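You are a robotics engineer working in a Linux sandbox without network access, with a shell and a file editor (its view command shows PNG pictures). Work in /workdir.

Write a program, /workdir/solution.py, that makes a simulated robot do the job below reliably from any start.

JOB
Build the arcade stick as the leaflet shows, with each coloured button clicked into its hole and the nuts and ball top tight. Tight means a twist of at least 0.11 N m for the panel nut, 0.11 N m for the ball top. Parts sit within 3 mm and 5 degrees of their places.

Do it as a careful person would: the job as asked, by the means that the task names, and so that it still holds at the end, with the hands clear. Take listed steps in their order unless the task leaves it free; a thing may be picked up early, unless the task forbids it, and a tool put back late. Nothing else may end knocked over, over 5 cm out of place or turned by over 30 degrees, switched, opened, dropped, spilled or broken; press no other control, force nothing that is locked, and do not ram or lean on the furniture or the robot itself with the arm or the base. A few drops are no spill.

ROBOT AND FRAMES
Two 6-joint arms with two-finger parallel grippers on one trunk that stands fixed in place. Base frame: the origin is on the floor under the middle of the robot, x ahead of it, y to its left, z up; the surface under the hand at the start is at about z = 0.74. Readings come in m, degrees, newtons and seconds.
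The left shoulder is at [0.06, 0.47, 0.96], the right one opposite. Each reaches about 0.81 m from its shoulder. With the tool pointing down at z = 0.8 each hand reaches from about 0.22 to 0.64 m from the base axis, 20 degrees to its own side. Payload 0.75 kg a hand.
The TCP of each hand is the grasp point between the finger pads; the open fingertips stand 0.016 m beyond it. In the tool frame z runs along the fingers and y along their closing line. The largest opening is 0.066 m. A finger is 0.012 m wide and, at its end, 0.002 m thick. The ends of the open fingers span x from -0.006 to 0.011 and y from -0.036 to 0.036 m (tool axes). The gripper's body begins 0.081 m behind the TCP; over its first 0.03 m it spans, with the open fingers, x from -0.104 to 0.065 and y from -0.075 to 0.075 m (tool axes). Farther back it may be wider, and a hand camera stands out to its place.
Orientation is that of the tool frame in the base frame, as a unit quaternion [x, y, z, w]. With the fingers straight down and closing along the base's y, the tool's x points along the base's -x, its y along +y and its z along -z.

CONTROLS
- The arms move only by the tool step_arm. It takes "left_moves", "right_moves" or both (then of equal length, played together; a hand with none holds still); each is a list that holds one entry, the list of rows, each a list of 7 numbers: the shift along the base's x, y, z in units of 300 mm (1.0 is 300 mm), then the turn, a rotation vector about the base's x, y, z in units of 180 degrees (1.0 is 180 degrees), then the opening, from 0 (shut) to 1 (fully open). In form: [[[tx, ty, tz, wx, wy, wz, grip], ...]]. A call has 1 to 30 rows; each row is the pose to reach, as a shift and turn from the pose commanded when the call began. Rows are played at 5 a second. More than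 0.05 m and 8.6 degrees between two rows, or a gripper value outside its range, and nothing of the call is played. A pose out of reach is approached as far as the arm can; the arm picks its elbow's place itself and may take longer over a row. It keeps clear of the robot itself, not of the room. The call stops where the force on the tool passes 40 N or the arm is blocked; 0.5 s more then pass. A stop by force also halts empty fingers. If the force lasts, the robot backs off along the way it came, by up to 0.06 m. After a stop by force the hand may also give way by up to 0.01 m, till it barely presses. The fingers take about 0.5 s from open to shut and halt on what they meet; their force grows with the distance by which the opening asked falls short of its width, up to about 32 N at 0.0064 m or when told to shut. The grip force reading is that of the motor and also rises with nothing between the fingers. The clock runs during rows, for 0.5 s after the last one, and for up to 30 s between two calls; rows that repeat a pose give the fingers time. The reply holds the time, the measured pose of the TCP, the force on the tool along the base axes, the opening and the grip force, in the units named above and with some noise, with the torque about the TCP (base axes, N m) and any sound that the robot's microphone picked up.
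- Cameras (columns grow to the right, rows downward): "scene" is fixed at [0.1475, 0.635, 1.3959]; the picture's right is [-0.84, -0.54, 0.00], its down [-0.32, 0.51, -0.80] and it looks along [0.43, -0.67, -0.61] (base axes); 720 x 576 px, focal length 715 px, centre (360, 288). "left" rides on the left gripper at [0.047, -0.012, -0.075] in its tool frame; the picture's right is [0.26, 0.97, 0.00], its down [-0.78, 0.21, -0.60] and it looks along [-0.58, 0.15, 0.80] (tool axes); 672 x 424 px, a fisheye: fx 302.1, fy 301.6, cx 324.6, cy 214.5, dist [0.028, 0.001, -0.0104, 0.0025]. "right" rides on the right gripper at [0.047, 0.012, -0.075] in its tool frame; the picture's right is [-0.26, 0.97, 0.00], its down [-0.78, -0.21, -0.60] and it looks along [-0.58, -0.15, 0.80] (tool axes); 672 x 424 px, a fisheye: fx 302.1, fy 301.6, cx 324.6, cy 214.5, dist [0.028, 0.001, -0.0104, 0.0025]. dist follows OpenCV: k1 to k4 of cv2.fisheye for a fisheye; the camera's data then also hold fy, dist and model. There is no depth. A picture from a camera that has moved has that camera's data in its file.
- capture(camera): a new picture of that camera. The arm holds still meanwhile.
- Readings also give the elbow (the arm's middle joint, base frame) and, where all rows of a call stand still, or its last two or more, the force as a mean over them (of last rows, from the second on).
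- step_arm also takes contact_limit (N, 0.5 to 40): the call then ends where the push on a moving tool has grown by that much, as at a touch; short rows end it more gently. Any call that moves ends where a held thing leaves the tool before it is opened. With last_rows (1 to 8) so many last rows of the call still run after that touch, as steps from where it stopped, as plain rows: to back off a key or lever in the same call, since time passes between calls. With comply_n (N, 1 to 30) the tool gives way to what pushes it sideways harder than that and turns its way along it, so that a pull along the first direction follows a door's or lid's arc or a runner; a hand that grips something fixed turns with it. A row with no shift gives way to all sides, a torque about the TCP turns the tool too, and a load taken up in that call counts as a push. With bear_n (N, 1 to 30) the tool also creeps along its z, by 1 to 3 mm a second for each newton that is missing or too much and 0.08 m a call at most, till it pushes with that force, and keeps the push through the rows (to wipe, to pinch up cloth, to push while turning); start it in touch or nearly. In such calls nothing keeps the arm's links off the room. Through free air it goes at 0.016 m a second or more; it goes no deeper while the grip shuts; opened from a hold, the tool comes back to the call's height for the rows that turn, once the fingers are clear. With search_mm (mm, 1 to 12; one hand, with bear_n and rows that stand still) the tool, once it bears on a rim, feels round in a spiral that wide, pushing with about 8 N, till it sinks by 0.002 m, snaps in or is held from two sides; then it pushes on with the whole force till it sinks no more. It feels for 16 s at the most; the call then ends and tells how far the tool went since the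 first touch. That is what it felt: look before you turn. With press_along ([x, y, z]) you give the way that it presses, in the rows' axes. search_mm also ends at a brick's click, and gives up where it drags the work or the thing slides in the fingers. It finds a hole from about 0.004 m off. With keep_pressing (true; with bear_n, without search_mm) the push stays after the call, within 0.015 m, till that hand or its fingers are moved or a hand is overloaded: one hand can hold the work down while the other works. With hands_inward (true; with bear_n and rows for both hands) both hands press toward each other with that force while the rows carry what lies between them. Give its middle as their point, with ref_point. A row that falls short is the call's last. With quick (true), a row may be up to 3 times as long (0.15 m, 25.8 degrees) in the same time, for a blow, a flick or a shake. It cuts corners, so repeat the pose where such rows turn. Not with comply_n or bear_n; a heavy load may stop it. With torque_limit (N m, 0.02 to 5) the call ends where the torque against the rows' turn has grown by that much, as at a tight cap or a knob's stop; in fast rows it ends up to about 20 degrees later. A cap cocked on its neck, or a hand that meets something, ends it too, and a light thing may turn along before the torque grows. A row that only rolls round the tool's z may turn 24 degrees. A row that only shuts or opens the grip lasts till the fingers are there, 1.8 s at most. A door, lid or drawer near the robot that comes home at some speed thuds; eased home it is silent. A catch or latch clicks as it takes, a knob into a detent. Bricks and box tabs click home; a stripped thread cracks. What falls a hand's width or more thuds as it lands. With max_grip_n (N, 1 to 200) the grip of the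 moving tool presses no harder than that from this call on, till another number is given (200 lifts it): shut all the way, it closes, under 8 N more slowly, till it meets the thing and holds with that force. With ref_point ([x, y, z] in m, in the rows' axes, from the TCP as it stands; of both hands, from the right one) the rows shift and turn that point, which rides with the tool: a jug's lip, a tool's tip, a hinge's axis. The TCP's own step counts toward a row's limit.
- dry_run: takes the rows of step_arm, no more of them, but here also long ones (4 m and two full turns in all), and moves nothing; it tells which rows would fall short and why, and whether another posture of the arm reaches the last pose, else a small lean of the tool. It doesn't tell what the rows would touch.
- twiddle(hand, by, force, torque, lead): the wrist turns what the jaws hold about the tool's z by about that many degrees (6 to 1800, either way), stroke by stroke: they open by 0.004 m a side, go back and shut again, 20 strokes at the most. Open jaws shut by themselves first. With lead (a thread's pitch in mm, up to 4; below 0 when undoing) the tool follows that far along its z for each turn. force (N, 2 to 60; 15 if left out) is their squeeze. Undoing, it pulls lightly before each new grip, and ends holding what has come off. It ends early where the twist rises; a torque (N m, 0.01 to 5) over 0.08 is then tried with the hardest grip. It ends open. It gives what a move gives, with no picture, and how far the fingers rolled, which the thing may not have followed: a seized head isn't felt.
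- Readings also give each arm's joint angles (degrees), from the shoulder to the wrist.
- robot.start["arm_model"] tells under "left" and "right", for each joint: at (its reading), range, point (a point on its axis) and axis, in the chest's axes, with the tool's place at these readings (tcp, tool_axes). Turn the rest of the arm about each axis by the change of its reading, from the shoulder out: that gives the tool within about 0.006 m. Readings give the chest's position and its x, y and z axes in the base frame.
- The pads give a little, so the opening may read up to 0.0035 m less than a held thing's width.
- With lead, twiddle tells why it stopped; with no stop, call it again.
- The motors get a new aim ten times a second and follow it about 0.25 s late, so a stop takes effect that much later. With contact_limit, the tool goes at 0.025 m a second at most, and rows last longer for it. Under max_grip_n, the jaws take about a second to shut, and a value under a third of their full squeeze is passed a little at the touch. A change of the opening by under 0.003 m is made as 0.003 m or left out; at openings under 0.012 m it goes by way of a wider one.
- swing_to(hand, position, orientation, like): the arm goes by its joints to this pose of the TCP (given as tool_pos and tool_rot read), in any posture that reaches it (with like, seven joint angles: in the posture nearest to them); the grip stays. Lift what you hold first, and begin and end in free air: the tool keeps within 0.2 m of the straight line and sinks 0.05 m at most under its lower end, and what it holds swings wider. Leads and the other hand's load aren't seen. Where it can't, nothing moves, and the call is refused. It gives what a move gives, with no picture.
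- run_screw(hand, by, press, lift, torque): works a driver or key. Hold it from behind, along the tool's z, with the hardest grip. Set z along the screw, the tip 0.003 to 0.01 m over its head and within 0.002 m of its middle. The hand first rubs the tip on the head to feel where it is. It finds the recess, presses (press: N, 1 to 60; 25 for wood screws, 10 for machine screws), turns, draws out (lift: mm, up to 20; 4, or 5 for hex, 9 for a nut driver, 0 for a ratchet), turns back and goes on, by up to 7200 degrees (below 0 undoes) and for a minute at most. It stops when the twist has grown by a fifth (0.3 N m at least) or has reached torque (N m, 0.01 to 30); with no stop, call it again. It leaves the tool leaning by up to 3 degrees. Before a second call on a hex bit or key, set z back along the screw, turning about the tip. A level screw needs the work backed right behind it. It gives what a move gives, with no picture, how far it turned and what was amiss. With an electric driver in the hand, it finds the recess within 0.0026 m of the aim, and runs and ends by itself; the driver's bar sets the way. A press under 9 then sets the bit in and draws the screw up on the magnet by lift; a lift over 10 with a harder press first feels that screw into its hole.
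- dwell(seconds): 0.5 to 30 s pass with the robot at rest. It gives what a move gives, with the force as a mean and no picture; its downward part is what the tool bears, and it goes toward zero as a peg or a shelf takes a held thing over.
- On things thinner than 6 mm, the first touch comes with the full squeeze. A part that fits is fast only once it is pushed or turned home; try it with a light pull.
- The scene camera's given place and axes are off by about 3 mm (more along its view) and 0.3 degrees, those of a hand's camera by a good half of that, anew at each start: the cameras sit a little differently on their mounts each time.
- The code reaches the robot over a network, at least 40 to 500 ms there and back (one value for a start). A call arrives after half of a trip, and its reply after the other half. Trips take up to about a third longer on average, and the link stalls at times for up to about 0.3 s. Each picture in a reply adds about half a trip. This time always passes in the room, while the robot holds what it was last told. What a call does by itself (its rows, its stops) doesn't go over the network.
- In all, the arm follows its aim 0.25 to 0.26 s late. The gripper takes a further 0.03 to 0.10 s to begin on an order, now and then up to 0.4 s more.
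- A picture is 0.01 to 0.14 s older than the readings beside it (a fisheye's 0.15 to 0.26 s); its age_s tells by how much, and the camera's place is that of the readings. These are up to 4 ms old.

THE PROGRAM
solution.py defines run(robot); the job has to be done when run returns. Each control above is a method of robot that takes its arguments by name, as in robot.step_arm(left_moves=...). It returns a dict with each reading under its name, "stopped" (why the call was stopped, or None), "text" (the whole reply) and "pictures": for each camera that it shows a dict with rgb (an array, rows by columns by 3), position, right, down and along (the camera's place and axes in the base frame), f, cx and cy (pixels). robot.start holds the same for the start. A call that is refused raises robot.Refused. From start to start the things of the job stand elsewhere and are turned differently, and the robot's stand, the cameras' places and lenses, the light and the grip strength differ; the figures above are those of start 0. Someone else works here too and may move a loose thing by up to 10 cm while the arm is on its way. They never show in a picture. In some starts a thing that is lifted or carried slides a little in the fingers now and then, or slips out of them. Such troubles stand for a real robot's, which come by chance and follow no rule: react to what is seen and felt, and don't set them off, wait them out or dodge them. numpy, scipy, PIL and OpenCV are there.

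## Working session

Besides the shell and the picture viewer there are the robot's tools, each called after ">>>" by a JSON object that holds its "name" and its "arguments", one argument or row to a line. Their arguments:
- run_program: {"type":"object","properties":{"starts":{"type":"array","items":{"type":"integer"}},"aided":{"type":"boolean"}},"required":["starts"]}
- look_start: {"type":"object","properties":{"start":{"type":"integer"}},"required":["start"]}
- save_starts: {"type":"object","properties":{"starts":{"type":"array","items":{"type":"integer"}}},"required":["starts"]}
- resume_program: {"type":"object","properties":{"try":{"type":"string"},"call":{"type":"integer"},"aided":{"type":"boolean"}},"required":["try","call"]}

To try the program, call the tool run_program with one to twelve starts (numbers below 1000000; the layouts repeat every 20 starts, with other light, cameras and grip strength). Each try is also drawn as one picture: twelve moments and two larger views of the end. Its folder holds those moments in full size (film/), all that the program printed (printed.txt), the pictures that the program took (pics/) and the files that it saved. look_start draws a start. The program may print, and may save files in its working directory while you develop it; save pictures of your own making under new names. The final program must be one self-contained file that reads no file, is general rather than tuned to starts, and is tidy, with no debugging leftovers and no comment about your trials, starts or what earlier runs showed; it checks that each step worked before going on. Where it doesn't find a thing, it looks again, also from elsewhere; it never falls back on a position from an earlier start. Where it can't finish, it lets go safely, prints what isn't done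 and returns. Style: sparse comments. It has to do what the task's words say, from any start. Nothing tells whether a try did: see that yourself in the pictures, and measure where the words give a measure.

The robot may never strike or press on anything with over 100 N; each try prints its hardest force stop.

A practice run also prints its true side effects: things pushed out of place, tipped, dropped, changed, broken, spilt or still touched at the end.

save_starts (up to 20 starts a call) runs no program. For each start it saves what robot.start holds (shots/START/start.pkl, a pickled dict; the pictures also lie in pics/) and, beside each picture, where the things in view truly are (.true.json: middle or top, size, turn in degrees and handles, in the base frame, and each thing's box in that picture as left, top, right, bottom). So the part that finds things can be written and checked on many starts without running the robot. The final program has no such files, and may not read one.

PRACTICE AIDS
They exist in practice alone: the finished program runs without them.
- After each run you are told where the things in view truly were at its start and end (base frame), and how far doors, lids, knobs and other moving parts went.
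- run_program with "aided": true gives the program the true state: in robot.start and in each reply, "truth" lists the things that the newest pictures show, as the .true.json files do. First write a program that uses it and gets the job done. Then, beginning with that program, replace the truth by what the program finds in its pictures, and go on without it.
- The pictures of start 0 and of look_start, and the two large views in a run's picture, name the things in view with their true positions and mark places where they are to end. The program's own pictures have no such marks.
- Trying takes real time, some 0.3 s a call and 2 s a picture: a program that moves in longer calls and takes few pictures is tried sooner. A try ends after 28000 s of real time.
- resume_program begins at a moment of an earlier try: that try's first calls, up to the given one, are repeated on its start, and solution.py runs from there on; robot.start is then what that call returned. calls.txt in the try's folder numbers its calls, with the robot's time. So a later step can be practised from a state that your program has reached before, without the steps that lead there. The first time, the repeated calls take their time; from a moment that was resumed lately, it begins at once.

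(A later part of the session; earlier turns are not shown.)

```bash
cd /workdir/dev; cat src/g_job.py
```

```text
SQUEEZE = {'joystick': 32, 'board': 25, 'panel': 32, 'nut': 20, 'button': 15, 'sleeve': 12, 'washer': 6, 'ball': 15}
CENTRE = [(0, 0, 0)]
# In mm: the heights above home at which a part is let go and at which it is lined up, its play, and the points that count.
SEATS = {'joystick': (0, 18.5, 0.45, [(x, y, 0) for x in (-22, 22) for y in (-22, 22)]), 'board': (0, 11, 0.7, [(0, 38, 0), (0, -38, 0)]),
         'panel': (0, 18, 0.8, [(y, x, 0) for x, y in STUDS]), 'nut': (5.7, 11, 0.45, CENTRE), 'button': (6.5, 20, 0.5, [(0, 0, 7)]),
         'sleeve': (18, 47, 0.5, CENTRE), 'washer': (20, 46, 0.5, CENTRE), 'ball': (4.8, 12, 0.4, CENTRE)}
SCREWED = ('nut', 'ball')
FASTENED = SCREWED + ('button',)
SPINS = {'joystick': (0, 180), 'board': (0,), 'panel': (0,)}


class Slot:
    """A part's place in the finished stick."""

    def __init__(self, name, at, yaw=0):
        self.name, self.kind = name, name.split()[-1]
        self.nominal = frame(np.array(at) * MM, rot(EZ * yaw * DEG))
        self.part, self.done, self.tries = None, False, 0


def steps():
    """The leaflet's steps; within a step the order is free."""
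    return [[Slot('joystick', (*POCKET, 758))], [Slot('board', (*np.mean(POSTS, 0), 764))], [Slot('panel', (0, 0, 800), -90)],
            [Slot('nut', (x, y, 803)) for x, y in STUDS],
            [Slot(f'{colour} button', (v, -u, 780)) for (u, v), colour in zip(HOLES, COLOURS)],
            [Slot('sleeve', (*POCKET, 802))], [Slot('washer', (*POCKET, 803))], [Slot('ball', (*POCKET, 837.5))]]


class Job(Cell):
    def __init__(self, robot):
        super().__init__(robot)
        self.steps = steps()
        self.lost_at = None

    def goal(self, slot):
        """The slot's pose; what goes on the shaft follows the shaft as it was seen."""
        pose = self.case.pose @ slot.nominal
        if slot.kind in ('sleeve', 'washer', 'ball'):
            pose[:2, 3] = apply(self.steps[0][0].part.pose, 0.086 * EZ)[:2]
        return pose

    @property
    def slots(self):
        return sum(self.steps, [])

    def loose(self, slot):
        """The parts that would do for the slot and have no place yet."""
        return [p for p in self.parts if p.name == slot.name and all(p is not s.part for s in self.slots)]

    def forget(self, part):
        self.parts.remove(part)
        self.lost_at = part.middle
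        for slot in self.slots:
            slot.part = None if slot.part is part else slot.part

    def check_grasp(self, arm):
        """Measures how the part sits in the fingers; a bigger slip has to explain the picture clearly better."""
        part, view, best = arm.held, self.look(arm), None
        R = np.kron(np.eye(2), arm.pose[:3, :3])
        if arm.width < 3 * MM:
            raise Trouble(f'the {part.name} left the fingers')
        for slip in (((1.5, 0.5, 1.5), (1, 2.5, 1.5)), ((4, 0.5, 4), (2, 10, 2)), ((2, 1, 2), 9)):
            fit = align([view], [part], R @ spread(*slip) @ R.T, self.obstacles(part), apply(arm.pose, PAD))
            if fit and (not best or fit.merit > 1.15 * best.merit + 2):
                best = fit
        note('refit', part, [view], best)
        if not best or best.share < 0.27:
            raise Trouble(f'the {part.name} is not in the fingers as expected')
        part.pose = moved(part.pose, best.d, best.pivot)
        arm.grasp = inv(arm.pose) @ part.pose

    def review(self, part):
        """Finds a part afresh from close by."""
        views, known = self.inspect(part.middle, 0.14 + 0.6 * part.size), self.obstacles(part)
        fits = polish(part, views, known, spread(3, 3)), recognise([part.kind], part.middle, views, known, True)
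        self.forget(part)
        self.accept(max(filter(None, fits), key=lambda p: p.merit, default=None), 0.42, True)

    def pick(self, part, arm, grip):
        """Takes the part, unless it first has to be looked at again; tells whether it did."""
        tilted = part.tilt > 0.5 * DEG
        if tilted and not part.checked:
            return self.review(part)
        T = part.pose @ grip.pose
        hover = max(apply(part.pose, part.shape.skin)[:, 2].max() - apply(T, PAD)[2], 0) + 0.022
        self.travel(arm, shifted(T, hover * EZ), grip.open)
        view, cov = self.look(arm), spread((3, 3, 0.6), 2 if tilted else (0.3, 0.3, 2))
        hidden = len(seen_edges(view, [part], self.obstacles(part))[0]) < 25
        if not (self.refit(part, [view], cov, 0.33 if part.checked else 0.47) or hidden and part.checked):
            arm.shunned += [arm.inverse(T)] * part.checked
            return self.review(part)
        T = part.pose @ grip.pose
        arm.settle(shifted(T, (hover - 0.012) * EZ), MM, [PAD], 3)
        short = arm.sink(T[2, 3], step=6 * MM)
        note('at pick', arm, T, short)
        arm.held, arm.grip, arm.grasp = part, grip, inv(arm.pose) @ part.pose
        if short < 4 * MM:
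            with contextlib.suppress(Trouble):
                arm.jaws(0, SQUEEZE[part.kind], 6)
            note('shut', arm, grip)
        if short >= 4 * MM or arm.adrift or not -5.5 * MM < arm.width - grip.width < 3 * MM:
            arm.shunned.append(arm.inverse(T))
            self.release(arm)
            self.review(part)
            raise Trouble(f'the fingers missed the {part.name}')
        if self.case.distance(part.at[None])[0] < 0.04 and part.at[2] > 0.772 and part.size < 0.05 and not arm.pull():
            self.release(arm)
            raise Trouble(f'the {part.name} sits fast')
        arm.move(arm.within_reach(shifted(arm.pose, 0.025 * EZ)), 0.04)
        self.check_grasp(arm)
        return True

    def release(self, arm):
        arm.held = None
        arm.jaws(max(arm.width + 6 * MM, arm.grip.loose), rows=4)
        arm.move(arm.within_reach(shifted(arm.pose, 0.035 * EZ)), 0.05, free=False)

    def spun(self, arm, goal):
        """The goal, turned about its axis as suits the hand that holds the part."""
        goals = [goal @ frame(R=rot(EZ * spin * DEG)) for spin in SPINS.get(arm.held.kind, range(0, 360, 5))]
        for lift in (0, 2 * MM, 4 * MM):
            k = easiest(arm, [shifted(g @ inv(arm.grasp), lift * EZ) for g in goals], arm.grip.loose, self.obstacles(arm.held))[1]
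            if k is not None:
                return goals[k]
        raise Trouble(f'the {arm.held.name} cannot be set down the way it is held')

    def spots(self, part, turns):
        """Poses, with these turns, in which the part would rest on a free piece of the mat."""
        others, floor = [t for t in self.obstacles(part) if t is not self.bench], [self.bench]
        places = [self.place(x, y, 757) for x in (-170, -145, -120) for y in range(-300, 61, 20)]
        room = [min(t.distance(np.array([p]))[0] for t in others if t is not self.room) - 0.5 * part.size for p in places]
        room = [min(r, self.room.distance(np.array([p + 0.008 * EZ]))[0] * 3) for p, r in zip(places, room)]
        worth = [min(r, 0.035) - 0.03 * norm(p - self.place(-130, -20, 757)) for p, r in zip(places, room)]
        chosen = []
        for k in np.argsort(worth)[::-1]:
            if room[k] > 5 * MM and len(chosen) < 3 and all(norm(places[k] - p) > 0.07 for p in chosen):
                chosen.append(places[k])
        if part.kind == 'panel':
            yield frame(self.place(*NESTS['panel']), self.bench.pose[:3, :3])
        for place, R in itertools.product(chosen, turns):
            yield resting(part.put(frame(place - R @ sum(part.shape.bounds) / 2, R)), floor).pose

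    def set_down(self, arm, pose):
        part, pose = arm.held, self.spun(arm, pose)
        self.travel(arm, shifted(pose @ inv(arm.grasp), 0.02 * EZ))
        self.check_grasp(arm)
        arm.settle(shifted(pose @ inv(arm.grasp), 5 * MM * EZ), 2 * MM, [PAD], 2)
        arm.sink((pose @ inv(arm.grasp))[2, 3] - MM, 2 * MM, 2 * MM)
        self.release(arm)
        upright = part.tilt < 15 * DEG
        part.pose = pose
        if not (upright and self.refit(part, [self.look(arm)], spread((3, 3, 0.3), (0.3, 0.3, 3)), 0.4)):
            self.review(part)

    def restage(self, part, goal):
        """Moves the part to where it is easier to take: upright if that can be done, else onto its side. False if neither can."""
        things = self.obstacles(part)
        spins = range(0, 360, 30) if part.kind in SPINS else (0,)
        upright = [rot(EZ * a * DEG) @ goal[:3, :3] for a in spins]
        tip = rot(unit(np.cross(EZ, part.axis) + 1e-6 * EX) * (np.clip(part.tilt, 85 * DEG, 100 * DEG) - part.tilt))
        lying = [rot(EZ * a * DEG) @ tip @ part.pose[:3, :3] for a in range(0, 360, 45) if part.tilt > 45 * DEG]
        for turns in (upright, lying):
            options = []
            for pose in self.spots(part, turns):
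                first = plan(self.arms, part, pose, things)
                after = goal if turns is upright else next(self.spots(part, upright))
                second = first and plan(self.arms, part.put(pose), after, things, turns is upright and part.kind in SCREWED)
                if first and (second or turns is upright and part.tilt > 20 * DEG):
                    options.append((first[0] + (second[0] if second else 10), first, pose))
            if options:
                _, (_, arm, grip), pose = min(options, key=lambda o: o[0])
                note('stage', part, arm, grip, pose)
                if self.pick(part, arm, grip):
                    self.set_down(arm, pose)
                return True
        return False

    def make_room(self, part):
        """Sets aside a small part that stands close to this one; False if there is none to move."""
        others = [p for p in self.parts if p.kind in SMALL and p is not part and all(p is not s.part for s in self.slots)]
        for other in sorted(others, key=lambda p: part.distance(p.middle[None])[0]):
            for pose in self.spots(other, [np.eye(3)]) if part.distance(other.middle[None])[0] < 0.045 else ():
                choice = part.distance(pose[None, :3, 3])[0] > 0.06 and plan(self.arms, other, pose, self.obstacles(other))
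                if choice:
                    note('stage', other, *choice[1:], pose)
                    if self.pick(other, *choice[1:]):
                        self.set_down(choice[1], pose)
                    return True
        return False

    def rehearse(self, arm, T):
        """The panel will hide the case, so the empty hand first learns its errors there; and what it will cover must still sit right."""
        self.travel(arm, T, 0.045)
        view = self.look(arm)
        for slot in self.slots[:2] * (self.slots[2].tries > 1):
            if not (self.sits(slot, [view], 2.5 * MM) or self.examine(slot, 2.5 * MM)):
                slot.done = False
                self.forget(slot.part)
                raise Trouble(f'the {slot.name} has come out of its place')

    def fetch(self, slot, goal):
        """Takes a part for the slot, in a grip that suits its goal; returns the arm."""
        for _ in range(9):
            if self.lacks(slot.name):
                self.search(slot.name, self.lost_at)
            loose = sorted(self.loose(slot), key=lambda p: (p.tilt > 20 * DEG, norm(p.at - goal[:3, 3])))
            if not loose:
                raise Trouble(f'no {slot.name} is in sight')
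            choices = ((p, plan(self.arms, p, goal, self.obstacles(p), p.kind in SCREWED)) for p in loose if p.tilt < 20 * DEG)
            part, (cost, arm, grip) = next(((p, choice) for p, choice in choices if choice), (None, [None] * 3))
            if part:
                note('plan', part, cost, arm, grip)
                if part.kind == 'panel' and norm(part.at - goal[:3, 3]) > 0.15:
                    self.rehearse(arm, shifted(goal @ grip.pose, 0.02 * EZ))
                if self.pick(part, arm, grip):
                    return arm
            elif not any(self.restage(p, goal) for p in loose) and not any(self.make_room(p) for p in loose):
                self.review(loose[0])
                break
        raise Trouble(f'the {slot.name} cannot be brought to its place')

    def seat(self, arm, goal):
        """Lowers the held part into its close fit, a little aside each time that it catches; returns its goal as it is turned."""
        part = arm.held
        lift, hover, within, points = (np.array(x) * MM for x in SEATS[part.kind])
        goal = shifted(self.spun(arm, shifted(goal, lift * EZ)), -lift * EZ)
        if part.kind in SCREWED:
            goal = self.turnable(arm, goal, lift)[0]
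        above = 0.066 if part.kind == 'panel' else hover + 0.012
        self.travel(arm, shifted(goal @ inv(arm.grasp), above * EZ))
        self.check_grasp(arm)
        if part.kind == 'panel':
            arm.settle(shifted(goal @ inv(arm.grasp), 0.06 * EZ), 2 * MM, apply(arm.grasp, points))
            arm.sink(arm.at[2] - 0.036, 8 * MM, 0.012)
        for k in range(9):
            aim = shifted(goal, 0.4 * MM * np.sqrt(max(k - 1, 0)) * level(2.4 * k))
            for again in range(3):
                arm.settle(shifted(aim @ inv(arm.grasp), hover * EZ), within, apply(arm.grasp, points), 8)
                if not again:
                    self.check_grasp(arm)
                off = norm((apply(part.pose, points) - apply(aim, points))[:, :2], axis=1).max()
                note('seat', k, 'off %.2f' % (off * 1e3), mmdeg(gap(part.pose, goal)))
                if off < 1.4 * within:
                    break
            z = arm.at[2] - part.at[2] + goal[2, 3] + lift
            if part.kind in SCREWED:
                arm.sink(z - 2 * MM, 2 * MM, 2.5 * MM)
                if self.start_thread(arm, goal):
                    return goal
            elif arm.sink(z - MM, step=3 * MM) < min(0.4 * (hover - lift), 8 * MM):
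                return goal
            note('blocked', mmdeg(gap(part.pose, goal)))
        raise Trouble(f'the {part.name} does not go into its place')

    def turnable(self, arm, goal, lift):
        """The poses, 5 degrees apart, through which the held part can be turned clockwise around its goal."""
        def free(k):
            T = shifted(goal @ frame(R=rot(EZ * k * 5 * DEG)) @ inv(arm.grasp), lift * EZ)
            return strain(arm, T) < np.inf and arm.room(T) > 3 * DEG and clearance(arm, [T], arm.grip.loose, self.obstacles(arm.held)) > 0
        before, after = (len(list(itertools.takewhile(free, range(s, 7 * s, s)))) for s in (1, -1))
        return [goal @ frame(R=rot(EZ * k * 5 * DEG)) for k in range(before, -after - 1, -1)]

    def start_thread(self, arm, goal):
        """Turns the part, which rests on its thread, a first bit; tells whether it then bears a light pull."""
        lift = arm.held.at[2] - goal[2, 3]
        note('rests', mmdeg(gap(arm.held.pose, goal)))
        poses = [shifted(g, lift * EZ) @ inv(arm.grasp) for g in self.turnable(arm, goal, lift)]
        poses = poses[int(np.argmin([norm(gap(T, arm.pose)[3:]) for T in poses])):]
        arm.follow([arm.joints(T) for T in poses], free=False)
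        note('turned', len(poses), mmdeg(gap(arm.pose, poses[-1])), arm.force)
        if not arm.pull():
            return True
        arm.follow(arm.line(shifted(arm.pose, 0.008 * EZ), 0.05) + [arm.joints(shifted(T, 0.012 * EZ)) for T in poses[::-1]])
        return False

    def screw(self, part, goal):
        """Turns the part down stroke by stroke till the twist has risen and the pads slip on it."""
        arm, run = sweep(self.arms, part.put(goal), self.obstacles(part))
        width, stroke = run[0].open, (len(run) - 1) / 72
        note('sweep', arm.name, len(run), angle(run[0].pose[:3, 2], -EZ) / DEG)
        height = np.clip(part.at[2] - goal[2, 3], 0, SEATS[part.kind][0] * MM)
        self.travel(arm, shifted(frame(goal[:3, 3]) @ run[-1].pose, 0.03 * EZ), width)
        self.look(arm)
        arm.move(shifted(frame(goal[:3, 3]) @ run[-1].pose, (height + 3 * MM) * EZ), 0.04)
        twists, trim, tight, returns = [], np.zeros(3), 0, 0
        while tight * stroke < 0.7 and len(twists) * stroke < 8:
            poses = [frame(goal[:3, 3] + max(0, height - 0.9 * MM * stroke * len(twists)) * EZ) @ grip.pose for grip in run]
            path = [arm.joints(shifted(T, trim)) for T in poses]
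            arm.follow(path[::-1][1:], width, rest=False, free=False, wait=True)
            miss, returns = poses[0][:3, 3] - arm.at, returns + 1
            trim = np.clip(trim + miss * (0.8 if returns < 3 else 0.4), -8 * MM, 8 * MM)
            if returns < 3 and norm(miss) > 2.5 * MM:
                arm.follow(path[1:], rest=False, free=False)
                continue
            arm.follow(path[1:], 0, rest=False, free=False, wait=True, max_grip_n=SQUEEZE[part.kind])
            if arm.width < 0.7 * run[0].width:
                break
            twists.append(arm.torque[2] + 0.15 * gap(arm.pose, poses[-1])[5] / DEG)
            tight = (tight + 1) * (twists[-1] > np.median(twists[:int(4 / stroke)]) + 0.13)
            note('stroke', '%.2f' % (len(twists) * stroke), miss * 1e3, mmdeg(gap(arm.pose, poses[-1])), arm.force, '%.2f' % twists[-1], tight)
        arm.jaws(width, rows=1)
        arm.move(arm.within_reach(shifted(arm.pose, 0.035 * EZ)), 0.05, free=False)
        part.pose = goal

    def press(self, part):
        """Pushes a button home with shut fingers; tells whether it clicked."""
        poses = [shifted(part.pose, 0.011 * EZ) @ grip.pose for group in grips('button') for grip in group[::3]]
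        choices = [(*easiest(arm, poses, 0, self.obstacles(part)), arm) for arm in self.arms]
        _, k, arm = min(choices, key=lambda c: c[0] + 0.5 * (norm(c[2].at - part.at) > 0.15))
        if k is None:
            raise Trouble(f'no hand can press the {part.name}')
        self.travel(arm, shifted(poses[k], 0.012 * EZ), 0)
        arm.settle(shifted(poses[k], 2 * MM * EZ), 1.5 * MM, [PAD], 3)
        arm.heard, before = '', arm.force[2]
        for _ in range(20):
            arm.send([arm.nudged(np.r_[-3 * MM * s * EZ, 0, 0, 0]) for s in (0.5, 1, 1)])
            note('press', (arm.at - poses[k][:3, 3]) * 1e3, arm.force, arm.heard)
            if 'snap' in arm.heard or arm.force[2] - before > 25:
                break
        arm.move(shifted(poses[k], 0.015 * EZ), 0.05, free=False)
        return 'snap' in arm.heard

    def find_shaft(self):
        joystick = self.steps[0][0].part
        views = self.inspect(apply(joystick.pose, 0.07 * EZ), 0.14)
        if not self.refit(joystick, views, spread((1.5, 1.5, 0.3), (0.5, 0.5, 0)), 0.2):
            raise Trouble('the shaft is not seen')
        note('shaft', joystick)

    def sits(self, slot, views, high):
        """Whether the pictures show the slot's part in its place, or at most so high above it."""
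        part = slot.part
        if not self.refit(part, views, spread((1.5, 1.5, 3), 1.5)):
            return False
        off = gap(part.pose, self.goal(slot))
        twist = wrap(off[5], np.pi if part.kind == 'joystick' else 2 * np.pi) * (part.kind in SPINS)
        note('sits', mmdeg(off))
        return norm(off[:2]) < 2.5 * MM and off[2] < high and part.tilt < 6 * DEG and abs(twist) < 3 * DEG

    def examine(self, slot, high):
        return self.sits(slot, self.inspect(slot.part.middle, 0.13 + 0.5 * slot.part.size), high)

    def insert(self, slot):
        """Fetches the slot's part and lets it go in its place."""
        if slot.kind in ('sleeve', 'ball'):
            self.find_shaft()
        lift = SEATS[slot.kind][0] * MM
        arm = self.fetch(slot, shifted(self.goal(slot), lift * EZ))
        goal = self.seat(arm, self.goal(slot))
        slot.part = arm.held
        self.release(arm)
        slot.part.pose = shifted(goal, lift * EZ * (slot.kind in FASTENED))
        return self.sits(slot, [self.look(arm)], (0.012 if slot.kind in FASTENED else 2.5 * MM))

    def fill(self, slot):
        """Puts the slot's part in, unless it is there already, and fastens it."""
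        goal, high = self.goal(slot), 0.009 if slot.kind in FASTENED else 2.5 * MM
        slot.tries += 1
        if slot.tries % 3 == 0 and slot.kind in FASTENED:
            slot.part = None
        elif not slot.part:
            slot.part = next((p for p in self.loose(slot) if norm((p.at - goal[:3, 3]) * (1, 1, 0.25)) < 3 * MM), None)
        if (slot.part or not self.insert(slot)) and not self.examine(slot, high):
            self.forget(slot.part)
            raise Trouble(f'the {slot.name} does not sit right')
        if slot.kind in SCREWED:
            self.screw(slot.part, self.goal(slot))
        clicked = slot.kind == 'button' and self.press(slot.part)
        if slot.kind in FASTENED and not clicked and not self.examine(slot, 2.4 * MM):
            raise Trouble(f'the {slot.name} is not home')
        if slot.kind != 'joystick':
            slot.part.pose = self.goal(slot)
        slot.part.fitted = slot.done = True
        for arm in self.arms:
            arm.creep += {'panel': 1, 'nut': 1, 'button': 0.3}.get(slot.kind, 0)

    def free_hand(self, arm):
        """Sets down what the hand still holds, if need be where it is, and forgets what it has lost."""
        part = arm.held
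        turns = [rot(EZ * heading(part.pose[:3, 0]))] * (part.tilt < 20 * DEG) + [rot(EZ * a * DEG) @ part.pose[:3, :3] for a in (0, 60, -60)]
        for pose in self.spots(part, turns):
            if arm.held and arm.width > 3 * MM:
                with contextlib.suppress(Trouble):
                    self.set_down(arm, pose)
        if arm.held:
            with contextlib.suppress(Trouble):
                arm.sink(TABLE if arm.width > 3 * MM else np.inf, step=8 * MM)
            self.forget(part)
            self.release(arm)

    def recover(self):
        for arm in self.arms:
            with contextlib.suppress(Trouble):
                if arm.held:
                    self.free_hand(arm)
        with contextlib.suppress(Trouble):
            self.overview()

    def next_slot(self):
        """An open slot of the first open step; one that keeps failing waits for the others, and is given up in the end."""
        step = next((step for step in self.steps if not all(slot.done for slot in step)), [])
        return min((slot for slot in step if not slot.done and slot.tries < 8), key=lambda slot: slot.tries // 4, default=None)

    def build(self):
        for slot in iter(self.next_slot, None):
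            note('SLOT', self, slot)
            try:
                self.fill(slot)
            except Trouble as trouble:
                note('TROUBLE', trouble)
                print(trouble)
                self.recover()
```

```bash
cd /workdir/dev; cat src/d_plan.py src/f_cell.py
```

```text
PAD = np.array([3, 0, 12]) * MM
# Round parts: the width between the pads, and the height on the axis at which they grip.
PINCH = {'joystick': (9, 62), 'nut': (22, 9.5), 'button': (33, 25), 'sleeve': (13, 28), 'washer': (38, 1), 'ball': (35, 15.5)}
# The same for fingers that come from the side or from below.
WAIST = {'joystick': (9, 66), 'nut': (22, 6.5), 'button': (29, 12.5), 'sleeve': (13, 18), 'ball': (35, 15.5)}


def hand_points(width, side):
    """Points on the gripper, and the room that each should keep."""
    z = np.array([16, 13, 10, 6, 2, -3, -9, -15, -22, -30, -42, -58, -78]) * MM
    x0, x1, y0, y1 = (np.interp(-z, -FINGER[:, 0], FINGER[:, k]) for k in (1, 2, 3, 4))
    fingers = np.vstack([np.c_[x, s * (y + width / 2), z] for x in (x0, (x0 + x1) / 2, x1) for y in (y0, y1) for s in (1, -1)])
    ring = np.array([level(a) for a in np.arange(8) * np.pi / 4])
    body = np.vstack([list(itertools.product((-22, 0, 22), range(-72, 73, 12), (-80,))),
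                      list(itertools.product((-22, 22), (-75, 75), (-100,))),
                      list(itertools.product((-122, -100, -75, -48), (-25, 0, 25), (-88, -130))),
                      (53, 14 * side, -83) + 14 * np.vstack([ring, 0.7 * (ring + EZ), EZ]),
                      *[35 * ring - h * EZ for h in (110, 140, 170)]]) * MM
    return np.vstack([fingers, body]), np.r_[np.zeros(len(fingers)), np.full(len(body), 4 * MM)]


def clearance(arm, poses, width, things):
    P, room = hand_points(width, arm.side)
    P, room = np.vstack([apply(T, P) for T in poses]), np.tile(room, len(poses))
    least = 1.0
    for thing in things:
        Q = apply(inv(thing.pose), P)
        near = ((Q > thing.shape.bounds[0] - 0.012) & (Q < thing.shape.bounds[1] + 0.012)).all(1)
        if near.any():
            least = min(least, (thing.shape.distance(Q[near]) - room[near]).min())
    return least


class Grip:
    """The tool's pose in a part's frame, the part's width between the pads, and the openings before and after."""

    def __init__(self, point, R, width, cost=0.0, opening=None):
        self.pose, self.width, self.cost = frame(np.array(point) * MM - R @ PAD, R), width * MM, cost
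        self.open, self.loose = np.array([opening or width + 9, opening or width + 4.5]) * MM


def web_grip(a, b, way, lean, roll, depth):
    """Fingers that reach so deep through the middles of two holes of the panel; their edges come to bear on the rims."""
    ahead, R = level(heading(b - a) + way), tool_turn(heading(b - a) + way, lean, roll)
    edges = [(FINGER[:2, [k, 3, 0]] / MM - (3, 0, 16 - depth)) * (1, 0, 1) @ R.T for k in (1, 2)]
    ends = [np.interp(z, edge[:, 2], edge @ ahead) for edge in edges for z in (-1.5, 1.5)]
    half = np.ptp(ends) / 2
    point = np.r_[(a + b) / 2, 1.5] + (depth - 4) * R[:, 2] - (min(ends) + half) * ahead
    cost = 0.2 * (norm(b - a) < 40) + 0.1 * (9 - depth) + np.exp(half - 13) if half < 13 else np.inf
    return Grip(point, R, norm(b - a) - 2 * np.sqrt(15 ** 2 - min(half, 13) ** 2), cost, norm(b - a) - 5)


@functools.cache
def grips(kind, tumbled=False):
    """Groups of grips; those of a group differ only by a symmetry of the part."""
    leans = [*range(0, 61, 5), *range(70, 171 * tumbled, 10)]
    styles = [(lean * DEG, roll) for lean in leans for roll in (0, np.pi) if lean or not roll]
    if kind == 'board':
        spots = [((12, -34, 9.5), 12, 90, 0), ((15, -8, 8), 7.2, 90, 0.2), ((15, 8, 8), 7.2, 90, 0.2), ((12, -34, 9.5), 16, 0, 0.3)]
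        return [[Grip(at, tool_turn((way + flip) * DEG, lean, roll), width, cost)]
                for at, width, way, cost in spots for flip in (0, 180) for lean, roll in styles]
    if kind == 'panel':
        webs = [(np.array(HOLES[a]), np.array(HOLES[b])) for a, b in ((0, 5), (0, 4))]
        return [[web_grip(a, b, way, lean, roll, depth)]
                for a, b in webs for way in (np.pi / 2, -np.pi / 2) for lean, roll in styles if lean < 1 for depth in (9, 7, 5)]
    holds = [(*(WAIST.get(kind, PINCH[kind]) if lean > 65 * DEG else PINCH[kind]), lean, roll, 0) for lean, roll in styles]
    holds += [(38, 4.5, 0, 0, 1)] * (kind == 'washer')
    rounds = [[Grip((0, 0, height), tool_turn(way * DEG, lean, roll), width, cost) for way in range(0, 360, 10)]
              for width, height, lean, roll, cost in holds]
    return [group[k::18] for group in rounds for k in range(18)] if kind == 'joystick' else rounds


def strain(arm, T):
    """A cost for how awkward the pose is; infinite where it or the way down to it is out of reach."""
    stretch = norm(T[:3, 3] - arm.links[2] * T[:3, 2] - arm.shoulder)
    if T[2, 2] > -0.4 or stretch > 0.61:
        return np.inf
    room = min(arm.room(T), arm.room(shifted(T, 0.05 * EZ)))
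    if room < 1 * DEG:
        return np.inf
    q = arm.inverse(T)
    limits = 0.6 * np.exp(-room / (8 * DEG)) + np.exp((stretch - 0.595) / 0.012) + 0.03 * q[5] ** 2 + 0.05 * q[3] ** 2
    return angle(T[:3, 2], -EZ) ** 2 + limits + sum(0.5 * np.exp(-(norm(q - s) / 0.25) ** 2) for s in arm.shunned)


def easiest(arm, poses, width, things, limit=np.inf):
    """The cost and index of the easiest pose that keeps clear of the things."""
    costs = np.array([strain(arm, T) for T in poses])
    best = limit, None
    for k in np.argsort(costs):
        if costs[k] >= best[0]:
            break
        room = clearance(arm, [shifted(poses[k], h * EZ) for h in (0, 0.012, 0.03)], width, things)
        cost = costs[k] + 1.5 * np.exp(-room / MM) if room > 0.3 * MM else np.inf
        if cost < best[0]:
            best = cost, k
    return best


def plan(arms, part, goal, things, turning=False):
    """The arm and grip that take the part to the goal most easily, as (cost, arm, grip); None if there is none."""
    options = []
    for arm, group in itertools.product(arms, grips(part.kind, min(part.axis[2], goal[2, 2]) < 0.5)):
        ends = [[pose @ grip.pose for grip in group] for pose in (part.pose, goal)]
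        bound = group[0].cost + min(strain(arm, T) for T in ends[0])
        if bound < np.inf:
            bound += ndimage.maximum_filter1d([strain(arm, T) for T in ends[1]], 1 + 4 * turning, mode='wrap').min()
        if bound < np.inf:
            options.append((bound, arm, group, ends))
    best = None
    for bound, arm, group, (picks, places) in sorted(options, key=lambda o: o[0]):
        if best and bound > best[0]:
            break
        first, k = easiest(arm, picks, group[0].open, things)
        if k is not None:
            cost = max(bound, group[0].cost + first + easiest(arm, places, group[0].loose, things)[0])
            if cost < (best[0] if best else np.inf):
                best = cost, arm, group[k]
    return best


def sweep(arms, part, things):
    """The best stroke about an upright part's axis: the arm, and its grips in clockwise order."""
    width, height = PINCH[part.kind]
    best = 0, None, []
    for arm, lean, roll in itertools.product(arms, range(0, 56, 5), (0, np.pi)):
        runs = [[]]
        for a in range(90, -91, -5):
            grip = Grip((0, 0, height), tool_turn(heading(part.at - arm.shoulder) + a * DEG, lean * DEG, roll), width)
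            T = frame(part.at) @ grip.pose
            if min(arm.room(T), arm.room(shifted(T, 0.03 * EZ))) > 3 * DEG and clearance(arm, [T], grip.open, things) > MM:
                runs[-1].append(grip)
            else:
                runs.append([])
        run = max(runs, key=len)
        merit = np.sqrt(len(run)) * (1 - 0.012 * lean - 0.04 * bool(roll))
        best = max(best, (merit, arm, run), key=lambda b: b[0])
    if len(best[2]) < 3:
        raise Trouble(f'no hand can turn the {part.kind}')
    return best[1:]


def viewpoint(arm, target, distance, lean, roll, twist, things):
    """The reachable pose, nearest to the angles wished for, that shows the target beyond the fingertips; or None."""
    sight = arm.mount[:3, 3] + distance * unit(np.array([-0.26, -0.07 * arm.side, 1]))
    angles = np.array(list(itertools.product(range(0, 66, 5), range(-180, 180, 15), range(-60, 61, 15))))
    wish = (wrap(angles - (lean, roll * arm.side, twist * arm.side), 360) / (12, 60, 40)) ** 2
    for lean, roll, twist in angles[np.argsort(wish.sum(1))] * DEG:
        R = tool_turn(heading(target - arm.shoulder) + twist, lean, roll)
        T = frame(target - R @ sight, R)
        if arm.room(T) > 4 * DEG and arm.room(shifted(T, 0.02 * EZ)) > DEG and clearance(arm, [T], OPEN, things) > 0.01:
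            return T
    return None


SMALL = ('button', 'nut', 'sleeve', 'washer', 'ball')
NEEDED = collections.Counter(['joystick', 'board', 'panel', 'sleeve', 'washer', 'ball'] + ['nut'] * 4 + [f'{c} button' for c in COLOURS])
NESTS = {'board': (-150, 90, 760), 'panel': (-35, 238, 763.5), 'washer': (-167, -165, 760)}
# Where the hands look for parts: the hand's side, a place in the kit, and the hand's lean and twist.
STATIONS = [(-1, -60, 230, 15, 0), (-1, -220, 90, 10, 0), (-1, -220, -10, 10, 0), (-1, -170, -80, 35, 0),
            (1, -200, 40, 30, 0), (1, -220, -30, 0, 0), (1, -150, -120, 25, -45), (1, -190, -170, 0, 0), (1, -80, -120, 0, 0),
            (1, -80, -250, 0, 0), (1, -140, -230, 30, 50), (1, -190, -320, 0, 0), (1, -140, -370, 25, -30), (1, -80, -380, 0, 0),
            (1, -40, -350, 25, 30), (1, 50, -370, 0, 0), (1, 40, -230, 0, 0), (1, 10, -280, 30, -40)]
OUTSKIRTS = [(1, x, -490, lean, 0) for x in (-190, -50, 90) for lean in (0, 25)] + [(s, x, -60 * s, 0, 0) for s in (1, -1) for x in (-30, 60)] + \
            [(-1, x, y, lean, 0) for x, y in ((-200, 200), (-170, 330), (-20, 330), (40, 200)) for lean in (0, 25)]


class Cell:
    """The two arms, and what is known of the things before them."""

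    def __init__(self, robot):
        self.robot = robot
        self.arms = self.left, self.right = Arm(robot, 'left'), Arm(robot, 'right')
        self.case, self.bench = Thing('case', case_shape(), frame()), Thing('bench', bench_shape(), frame())
        self.room, self.tray = Thing('room', room_shape(), frame()), Thing('tray', tray_shape(), frame())
        self.body = Thing('body', body_shape(), frame(robot.start['chest position']))
        self.parts, self.scene = [], None

    def place(self, x, y, z):
        """A point given in mm of the kit."""
        return apply(self.bench.pose, np.array([x, y, z]) * MM)

    def obstacles(self, but=None):
        return [self.case, self.bench, self.room, self.body] + [part for part in self.parts if part is not but]

    @staticmethod
    def home(arm):
        return frame(arm.shoulder + (0.30, 0.05 * arm.side, 0.02), tool_turn(0.2 * arm.side, 0))

    def lowest(self, arm, T):
        points = hand_points(arm.width, arm.side)[0]
        if arm.held:
            points = np.vstack([points, apply(arm.grasp, arm.held.shape.skin)])
        return apply(T, points)[:, 2].min()

    def travel(self, arm, T, width=None):
        """Goes to T over everything on the bench, with the other arm out of the way."""
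        arm.reaches(T)
        self.park([other for other in self.arms if other is not arm])
        self.fly(arm, T, width)

    def park(self, arms):
        for arm in arms:
            if norm(arm.at - self.home(arm)[:3, 3]) > 0.04:
                self.fly(arm, self.home(arm))

    def fly(self, arm, T, width=None):
        tops = [apply(p.pose, p.shape.skin)[:, 2].max() for p in self.parts if p is not arm.held]
        clear, start = max([0.84] + tops) + 0.022, arm.pose
        for extra in (0, 0.02, 0.05, 0.08):
            up, over = (arm.within_reach(shifted(P, max(0, clear + extra - self.lowest(arm, P)) * EZ)) for P in (start, T))
            arc = arm.arc(over, up)
            poses = [moved(*arm.error(q)) for q in arc]
            if min(self.lowest(arm, P) for P in poses) > clear - 0.004 and clearance(arm, poses, OPEN, [self.room, self.body]) > 0:
                break
        arm.follow(arm.line(up, 0.12), rest=False)
        if arm.adrift:
            arm.take_over(arm.aim)
        arm.follow(arc + arm.line(T, 0.1, over), width)

    def marks(self, at):
        """The things by which a camera near this place finds its pose. A case that has been pushed counts alone."""
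        near = self.left.creep and norm((at - self.case.at)[:2]) < 0.15
        return [self.case] + [p for p in self.parts if p.fitted and p.kind == 'panel'] + [self.bench] * (not near)

    def look(self, arm, free=True):
        """Takes a picture and finds from the kit in it where the hand truly is; the arm learns from it if it hangs free."""
        view, marks = arm.view(), self.marks(arm.at)
        fit = align([view], marks, 2 * arm.doubt() + spread(1.5, 0.35), [self.body] + [p for p in self.parts if p not in marks], arm.at, 6)
        view.sure = bool(fit and fit.share > 0.47 and fit.matched > 35)
        view.maps.clear()
        note('look', arm, view, fit)
        if view.sure and not free:
            view.pose = inv(moved(np.eye(4), fit.d, fit.pivot)) @ view.pose
        elif view.sure:
            arm.learn(inv(moved(np.eye(4), fit.unbiased, fit.pivot)) @ view.tool,
                      np.linalg.inv(0.4 * fit.info + np.linalg.inv(spread(30, 10))))
            arm.read(arm.reply)
            view.tool, view.pose = arm.pose, arm.pose @ arm.mount
        return view

    def glance(self, arm, target, distance, lean, roll, twist):
        """A view of the target in a list, which is empty if the hand cannot look there."""
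        T = viewpoint(arm, target, distance, lean, roll, twist, self.obstacles())
        if T is not None:
            with contextlib.suppress(Trouble):
                self.travel(arm, T, OPEN)
                return [self.look(arm)]
        return []

    def inspect(self, target, distance):
        """Views of the target from several sides."""
        arm = min(self.arms, key=lambda a: norm(a.shoulder - target) - 0.05 * (norm(a.at - target) < 0.2))
        return sum((self.glance(arm, target, distance, *angles) for angles in ((30, 0, -45), (0, 180, 0), (30, 0, 45))), [])

    def overview(self):
        """The scene camera's view, in a list. The first one finds the camera by the kit; later ones find the case if it was pushed."""
        self.park(self.arms)
        view = scene_view(self.robot.capture(camera='scene')['pictures']['scene'])
        stick, loose = [self.case] + [p for p in self.parts if p.fitted], [p for p in self.parts if not p.fitted]
        if self.scene is None:
            fit = align([view], [self.case, self.bench], spread(5, 0.3), self.parts, self.place(0, 0, 770))
            if not fit or fit.share < 0.3:
                return []
            self.scene = inv(moved(np.eye(4), fit.d, fit.pivot)) @ view.pose
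        view.pose = self.scene
        fit = align([view], stick, spread((5, 5, 0.2), (0.05, 0.05, 1.5)), loose, self.case.at + RIM * EZ)
        note('scene', view, fit)
        if fit and fit.share > 0.3 and norm(fit.d * (1, 1, 0, 0, 0, 0.12)) > 1.5 * MM:
            for thing in stick:
                thing.pose = moved(thing.pose, fit.d * (1, 1, 0, 0, 0, 1), fit.pivot)
            for arm in self.arms:
                arm.seen, arm.creep = [s for s in arm.seen if not s[3]], 1.0
                arm.solve()
        return [view]

    def prepare(self):
        """Finds the kit, and teaches each arm where its camera sits and how far off its readings are."""
        pose = find_kit(scene_view(self.robot.start['pictures']['scene']))
        for arm in self.arms:
            arm.take_over(self.home(arm))
        if pose is None:
            pose = find_kit(scene_view(self.robot.capture(camera='scene')['pictures']['scene']))
        if pose is None:
            raise Trouble('the case is not in sight')
        self.case.pose = self.bench.pose = self.room.pose = self.tray.pose = pose
        for arm in self.arms:
            self.travel(arm, viewpoint(arm, self.place(-90, -160 * arm.side, 750), 0.24, 10, 0, 0, self.obstacles()))
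            shots = []
            for width in (0.025, 0.06):
                arm.jaws(width)
                shots.append((arm.picture(), arm.width))
            note('mount', arm.find_mount(shots).share)
            for y, *angles in ((-50, 0.24, 10, 0, 0), (-30, 0.19, 30, 150, 0), (-110, 0.2, 0, -70, 0), (0, 0.2, 35, 0, 0), (-90, 0.19, 0, 60, 0)):
                self.glance(arm, self.place(0, y * arm.side, 790), *angles)

    def refit(self, part, views, cov, least=0.3):
        """Corrects the part's pose from the pictures; False if it is not seen there."""
        fit = align(views, [part], cov, self.obstacles(part), part.middle)
        note('refit', part, views, fit)
        if not fit or fit.share < least:
            return False
        part.pose = moved(part.pose, fit.d, fit.pivot)
        return True

    def forget(self, part):
        self.parts.remove(part)

    def lacks(self, name):
        return sum(part.name == name for part in self.parts) < NEEDED[name]

    def missing(self, kinds=SHAPES):
        return [kind for kind in kinds if any(name.endswith(kind) and self.lacks(name) for name in NEEDED)]

    def accept(self, part, least, checked=False):
        if not part or part.share < least + 0.07 * (part.kind == 'ball') or not self.lacks(part.name) or any(overlap(part, p) for p in self.parts):
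            return False
        if part.tilt < 5 * DEG:
            part.pose = moved(part.pose, np.r_[0, 0, 0, np.cross(part.axis, EZ)], part.middle)
        part.fitted, part.checked = False, checked
        self.parts.append(part)
        note('found', part)
        return True

    def clumps(self, views, tried=()):
        """Places where something unknown shows, the clearest first."""
        xs, ys = np.arange(-300, 170, 3), np.arange(-560, 420, 3)
        area = apply(self.bench.pose, grid(xs, ys, [0]) * MM).reshape(len(xs), len(ys), 3)
        for place in blobs(views, self.obstacles() + [self.tray], area):
            if min(t.distance(place[None])[0] for t in self.obstacles()) > 0 and all(norm(place - p) > 8 * MM for p in tried):
                yield place

    def identify(self, views):
        """Adds the missing parts that stand plainly in the views, then takes a close look at what else shows."""
        for part in [p for p in self.parts if not p.fitted]:
            shown = best_views(views, part.middle, part.size, self.obstacles(part))
            again = polish(part, shown, self.obstacles(part), spread(2, 2))
            if len(shown) > 2 and (not again or again.share < 0.3):
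                self.forget(part)
                note('gone', part)
        for kind in self.missing(NESTS):
            part = Thing(kind, SHAPES[kind], frame(self.place(*NESTS[kind]), self.bench.pose[:3, :3]))
            self.accept(polish(part, best_views(views, part.middle, part.size, self.obstacles()), self.obstacles(), spread(2, 1)), 0.4)
        self.gather(views)
        for group in (('panel',), ('board',), ('joystick',), SMALL):
            places = itertools.islice(self.clumps(views), 10 * bool(self.missing(group)))
            guesses = [recognise(self.missing(group), place, views, self.obstacles(), group is SMALL) for place in places]
            for guess in sorted(filter(None, guesses), key=lambda p: -p.share)[:5]:
                if self.missing(group) and min(t.distance(guess.middle[None])[0] for t in self.obstacles()) > 0:
                    views = views + self.inspect(guess.middle, 0.17 if group is SMALL else 0.21)
                    if self.accept(recognise(self.missing(group), guess.middle, views, self.obstacles(), True), 0.42, True):
                        self.gather(views)

    def gather(self, views):
        """Adds the small parts that stand upright; each one found makes its neighbours show better."""
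        tried = []
        for _ in range(3):
            for place in itertools.islice(self.clumps(views, tried), 20 * bool(self.missing(SMALL))):
                tried.append(place)
                self.accept(recognise(self.missing(SMALL), place, views, self.obstacles(), False), 0.53)

    def search(self, name=None, near=None):
        """Looks for the named part, first around a place, or for all parts; then farther and farther afield."""
        nearest = STATIONS + OUTSKIRTS
        if near is not None:
            nearest = sorted(nearest, key=lambda s: norm(self.place(*s[1:3], 760) - near))[:6]
        views = []
        for stations in [sorted(nearest)] * (near is not None) + [STATIONS, OUTSKIRTS]:
            for side, x, y, lean, twist in stations:
                views += self.glance(self.arms[side > 0], self.place(x, y, 760), 0.24, lean, 0, twist)
            self.identify(views + self.overview())
            if not (self.lacks(name) if name else self.missing()):
                return
```

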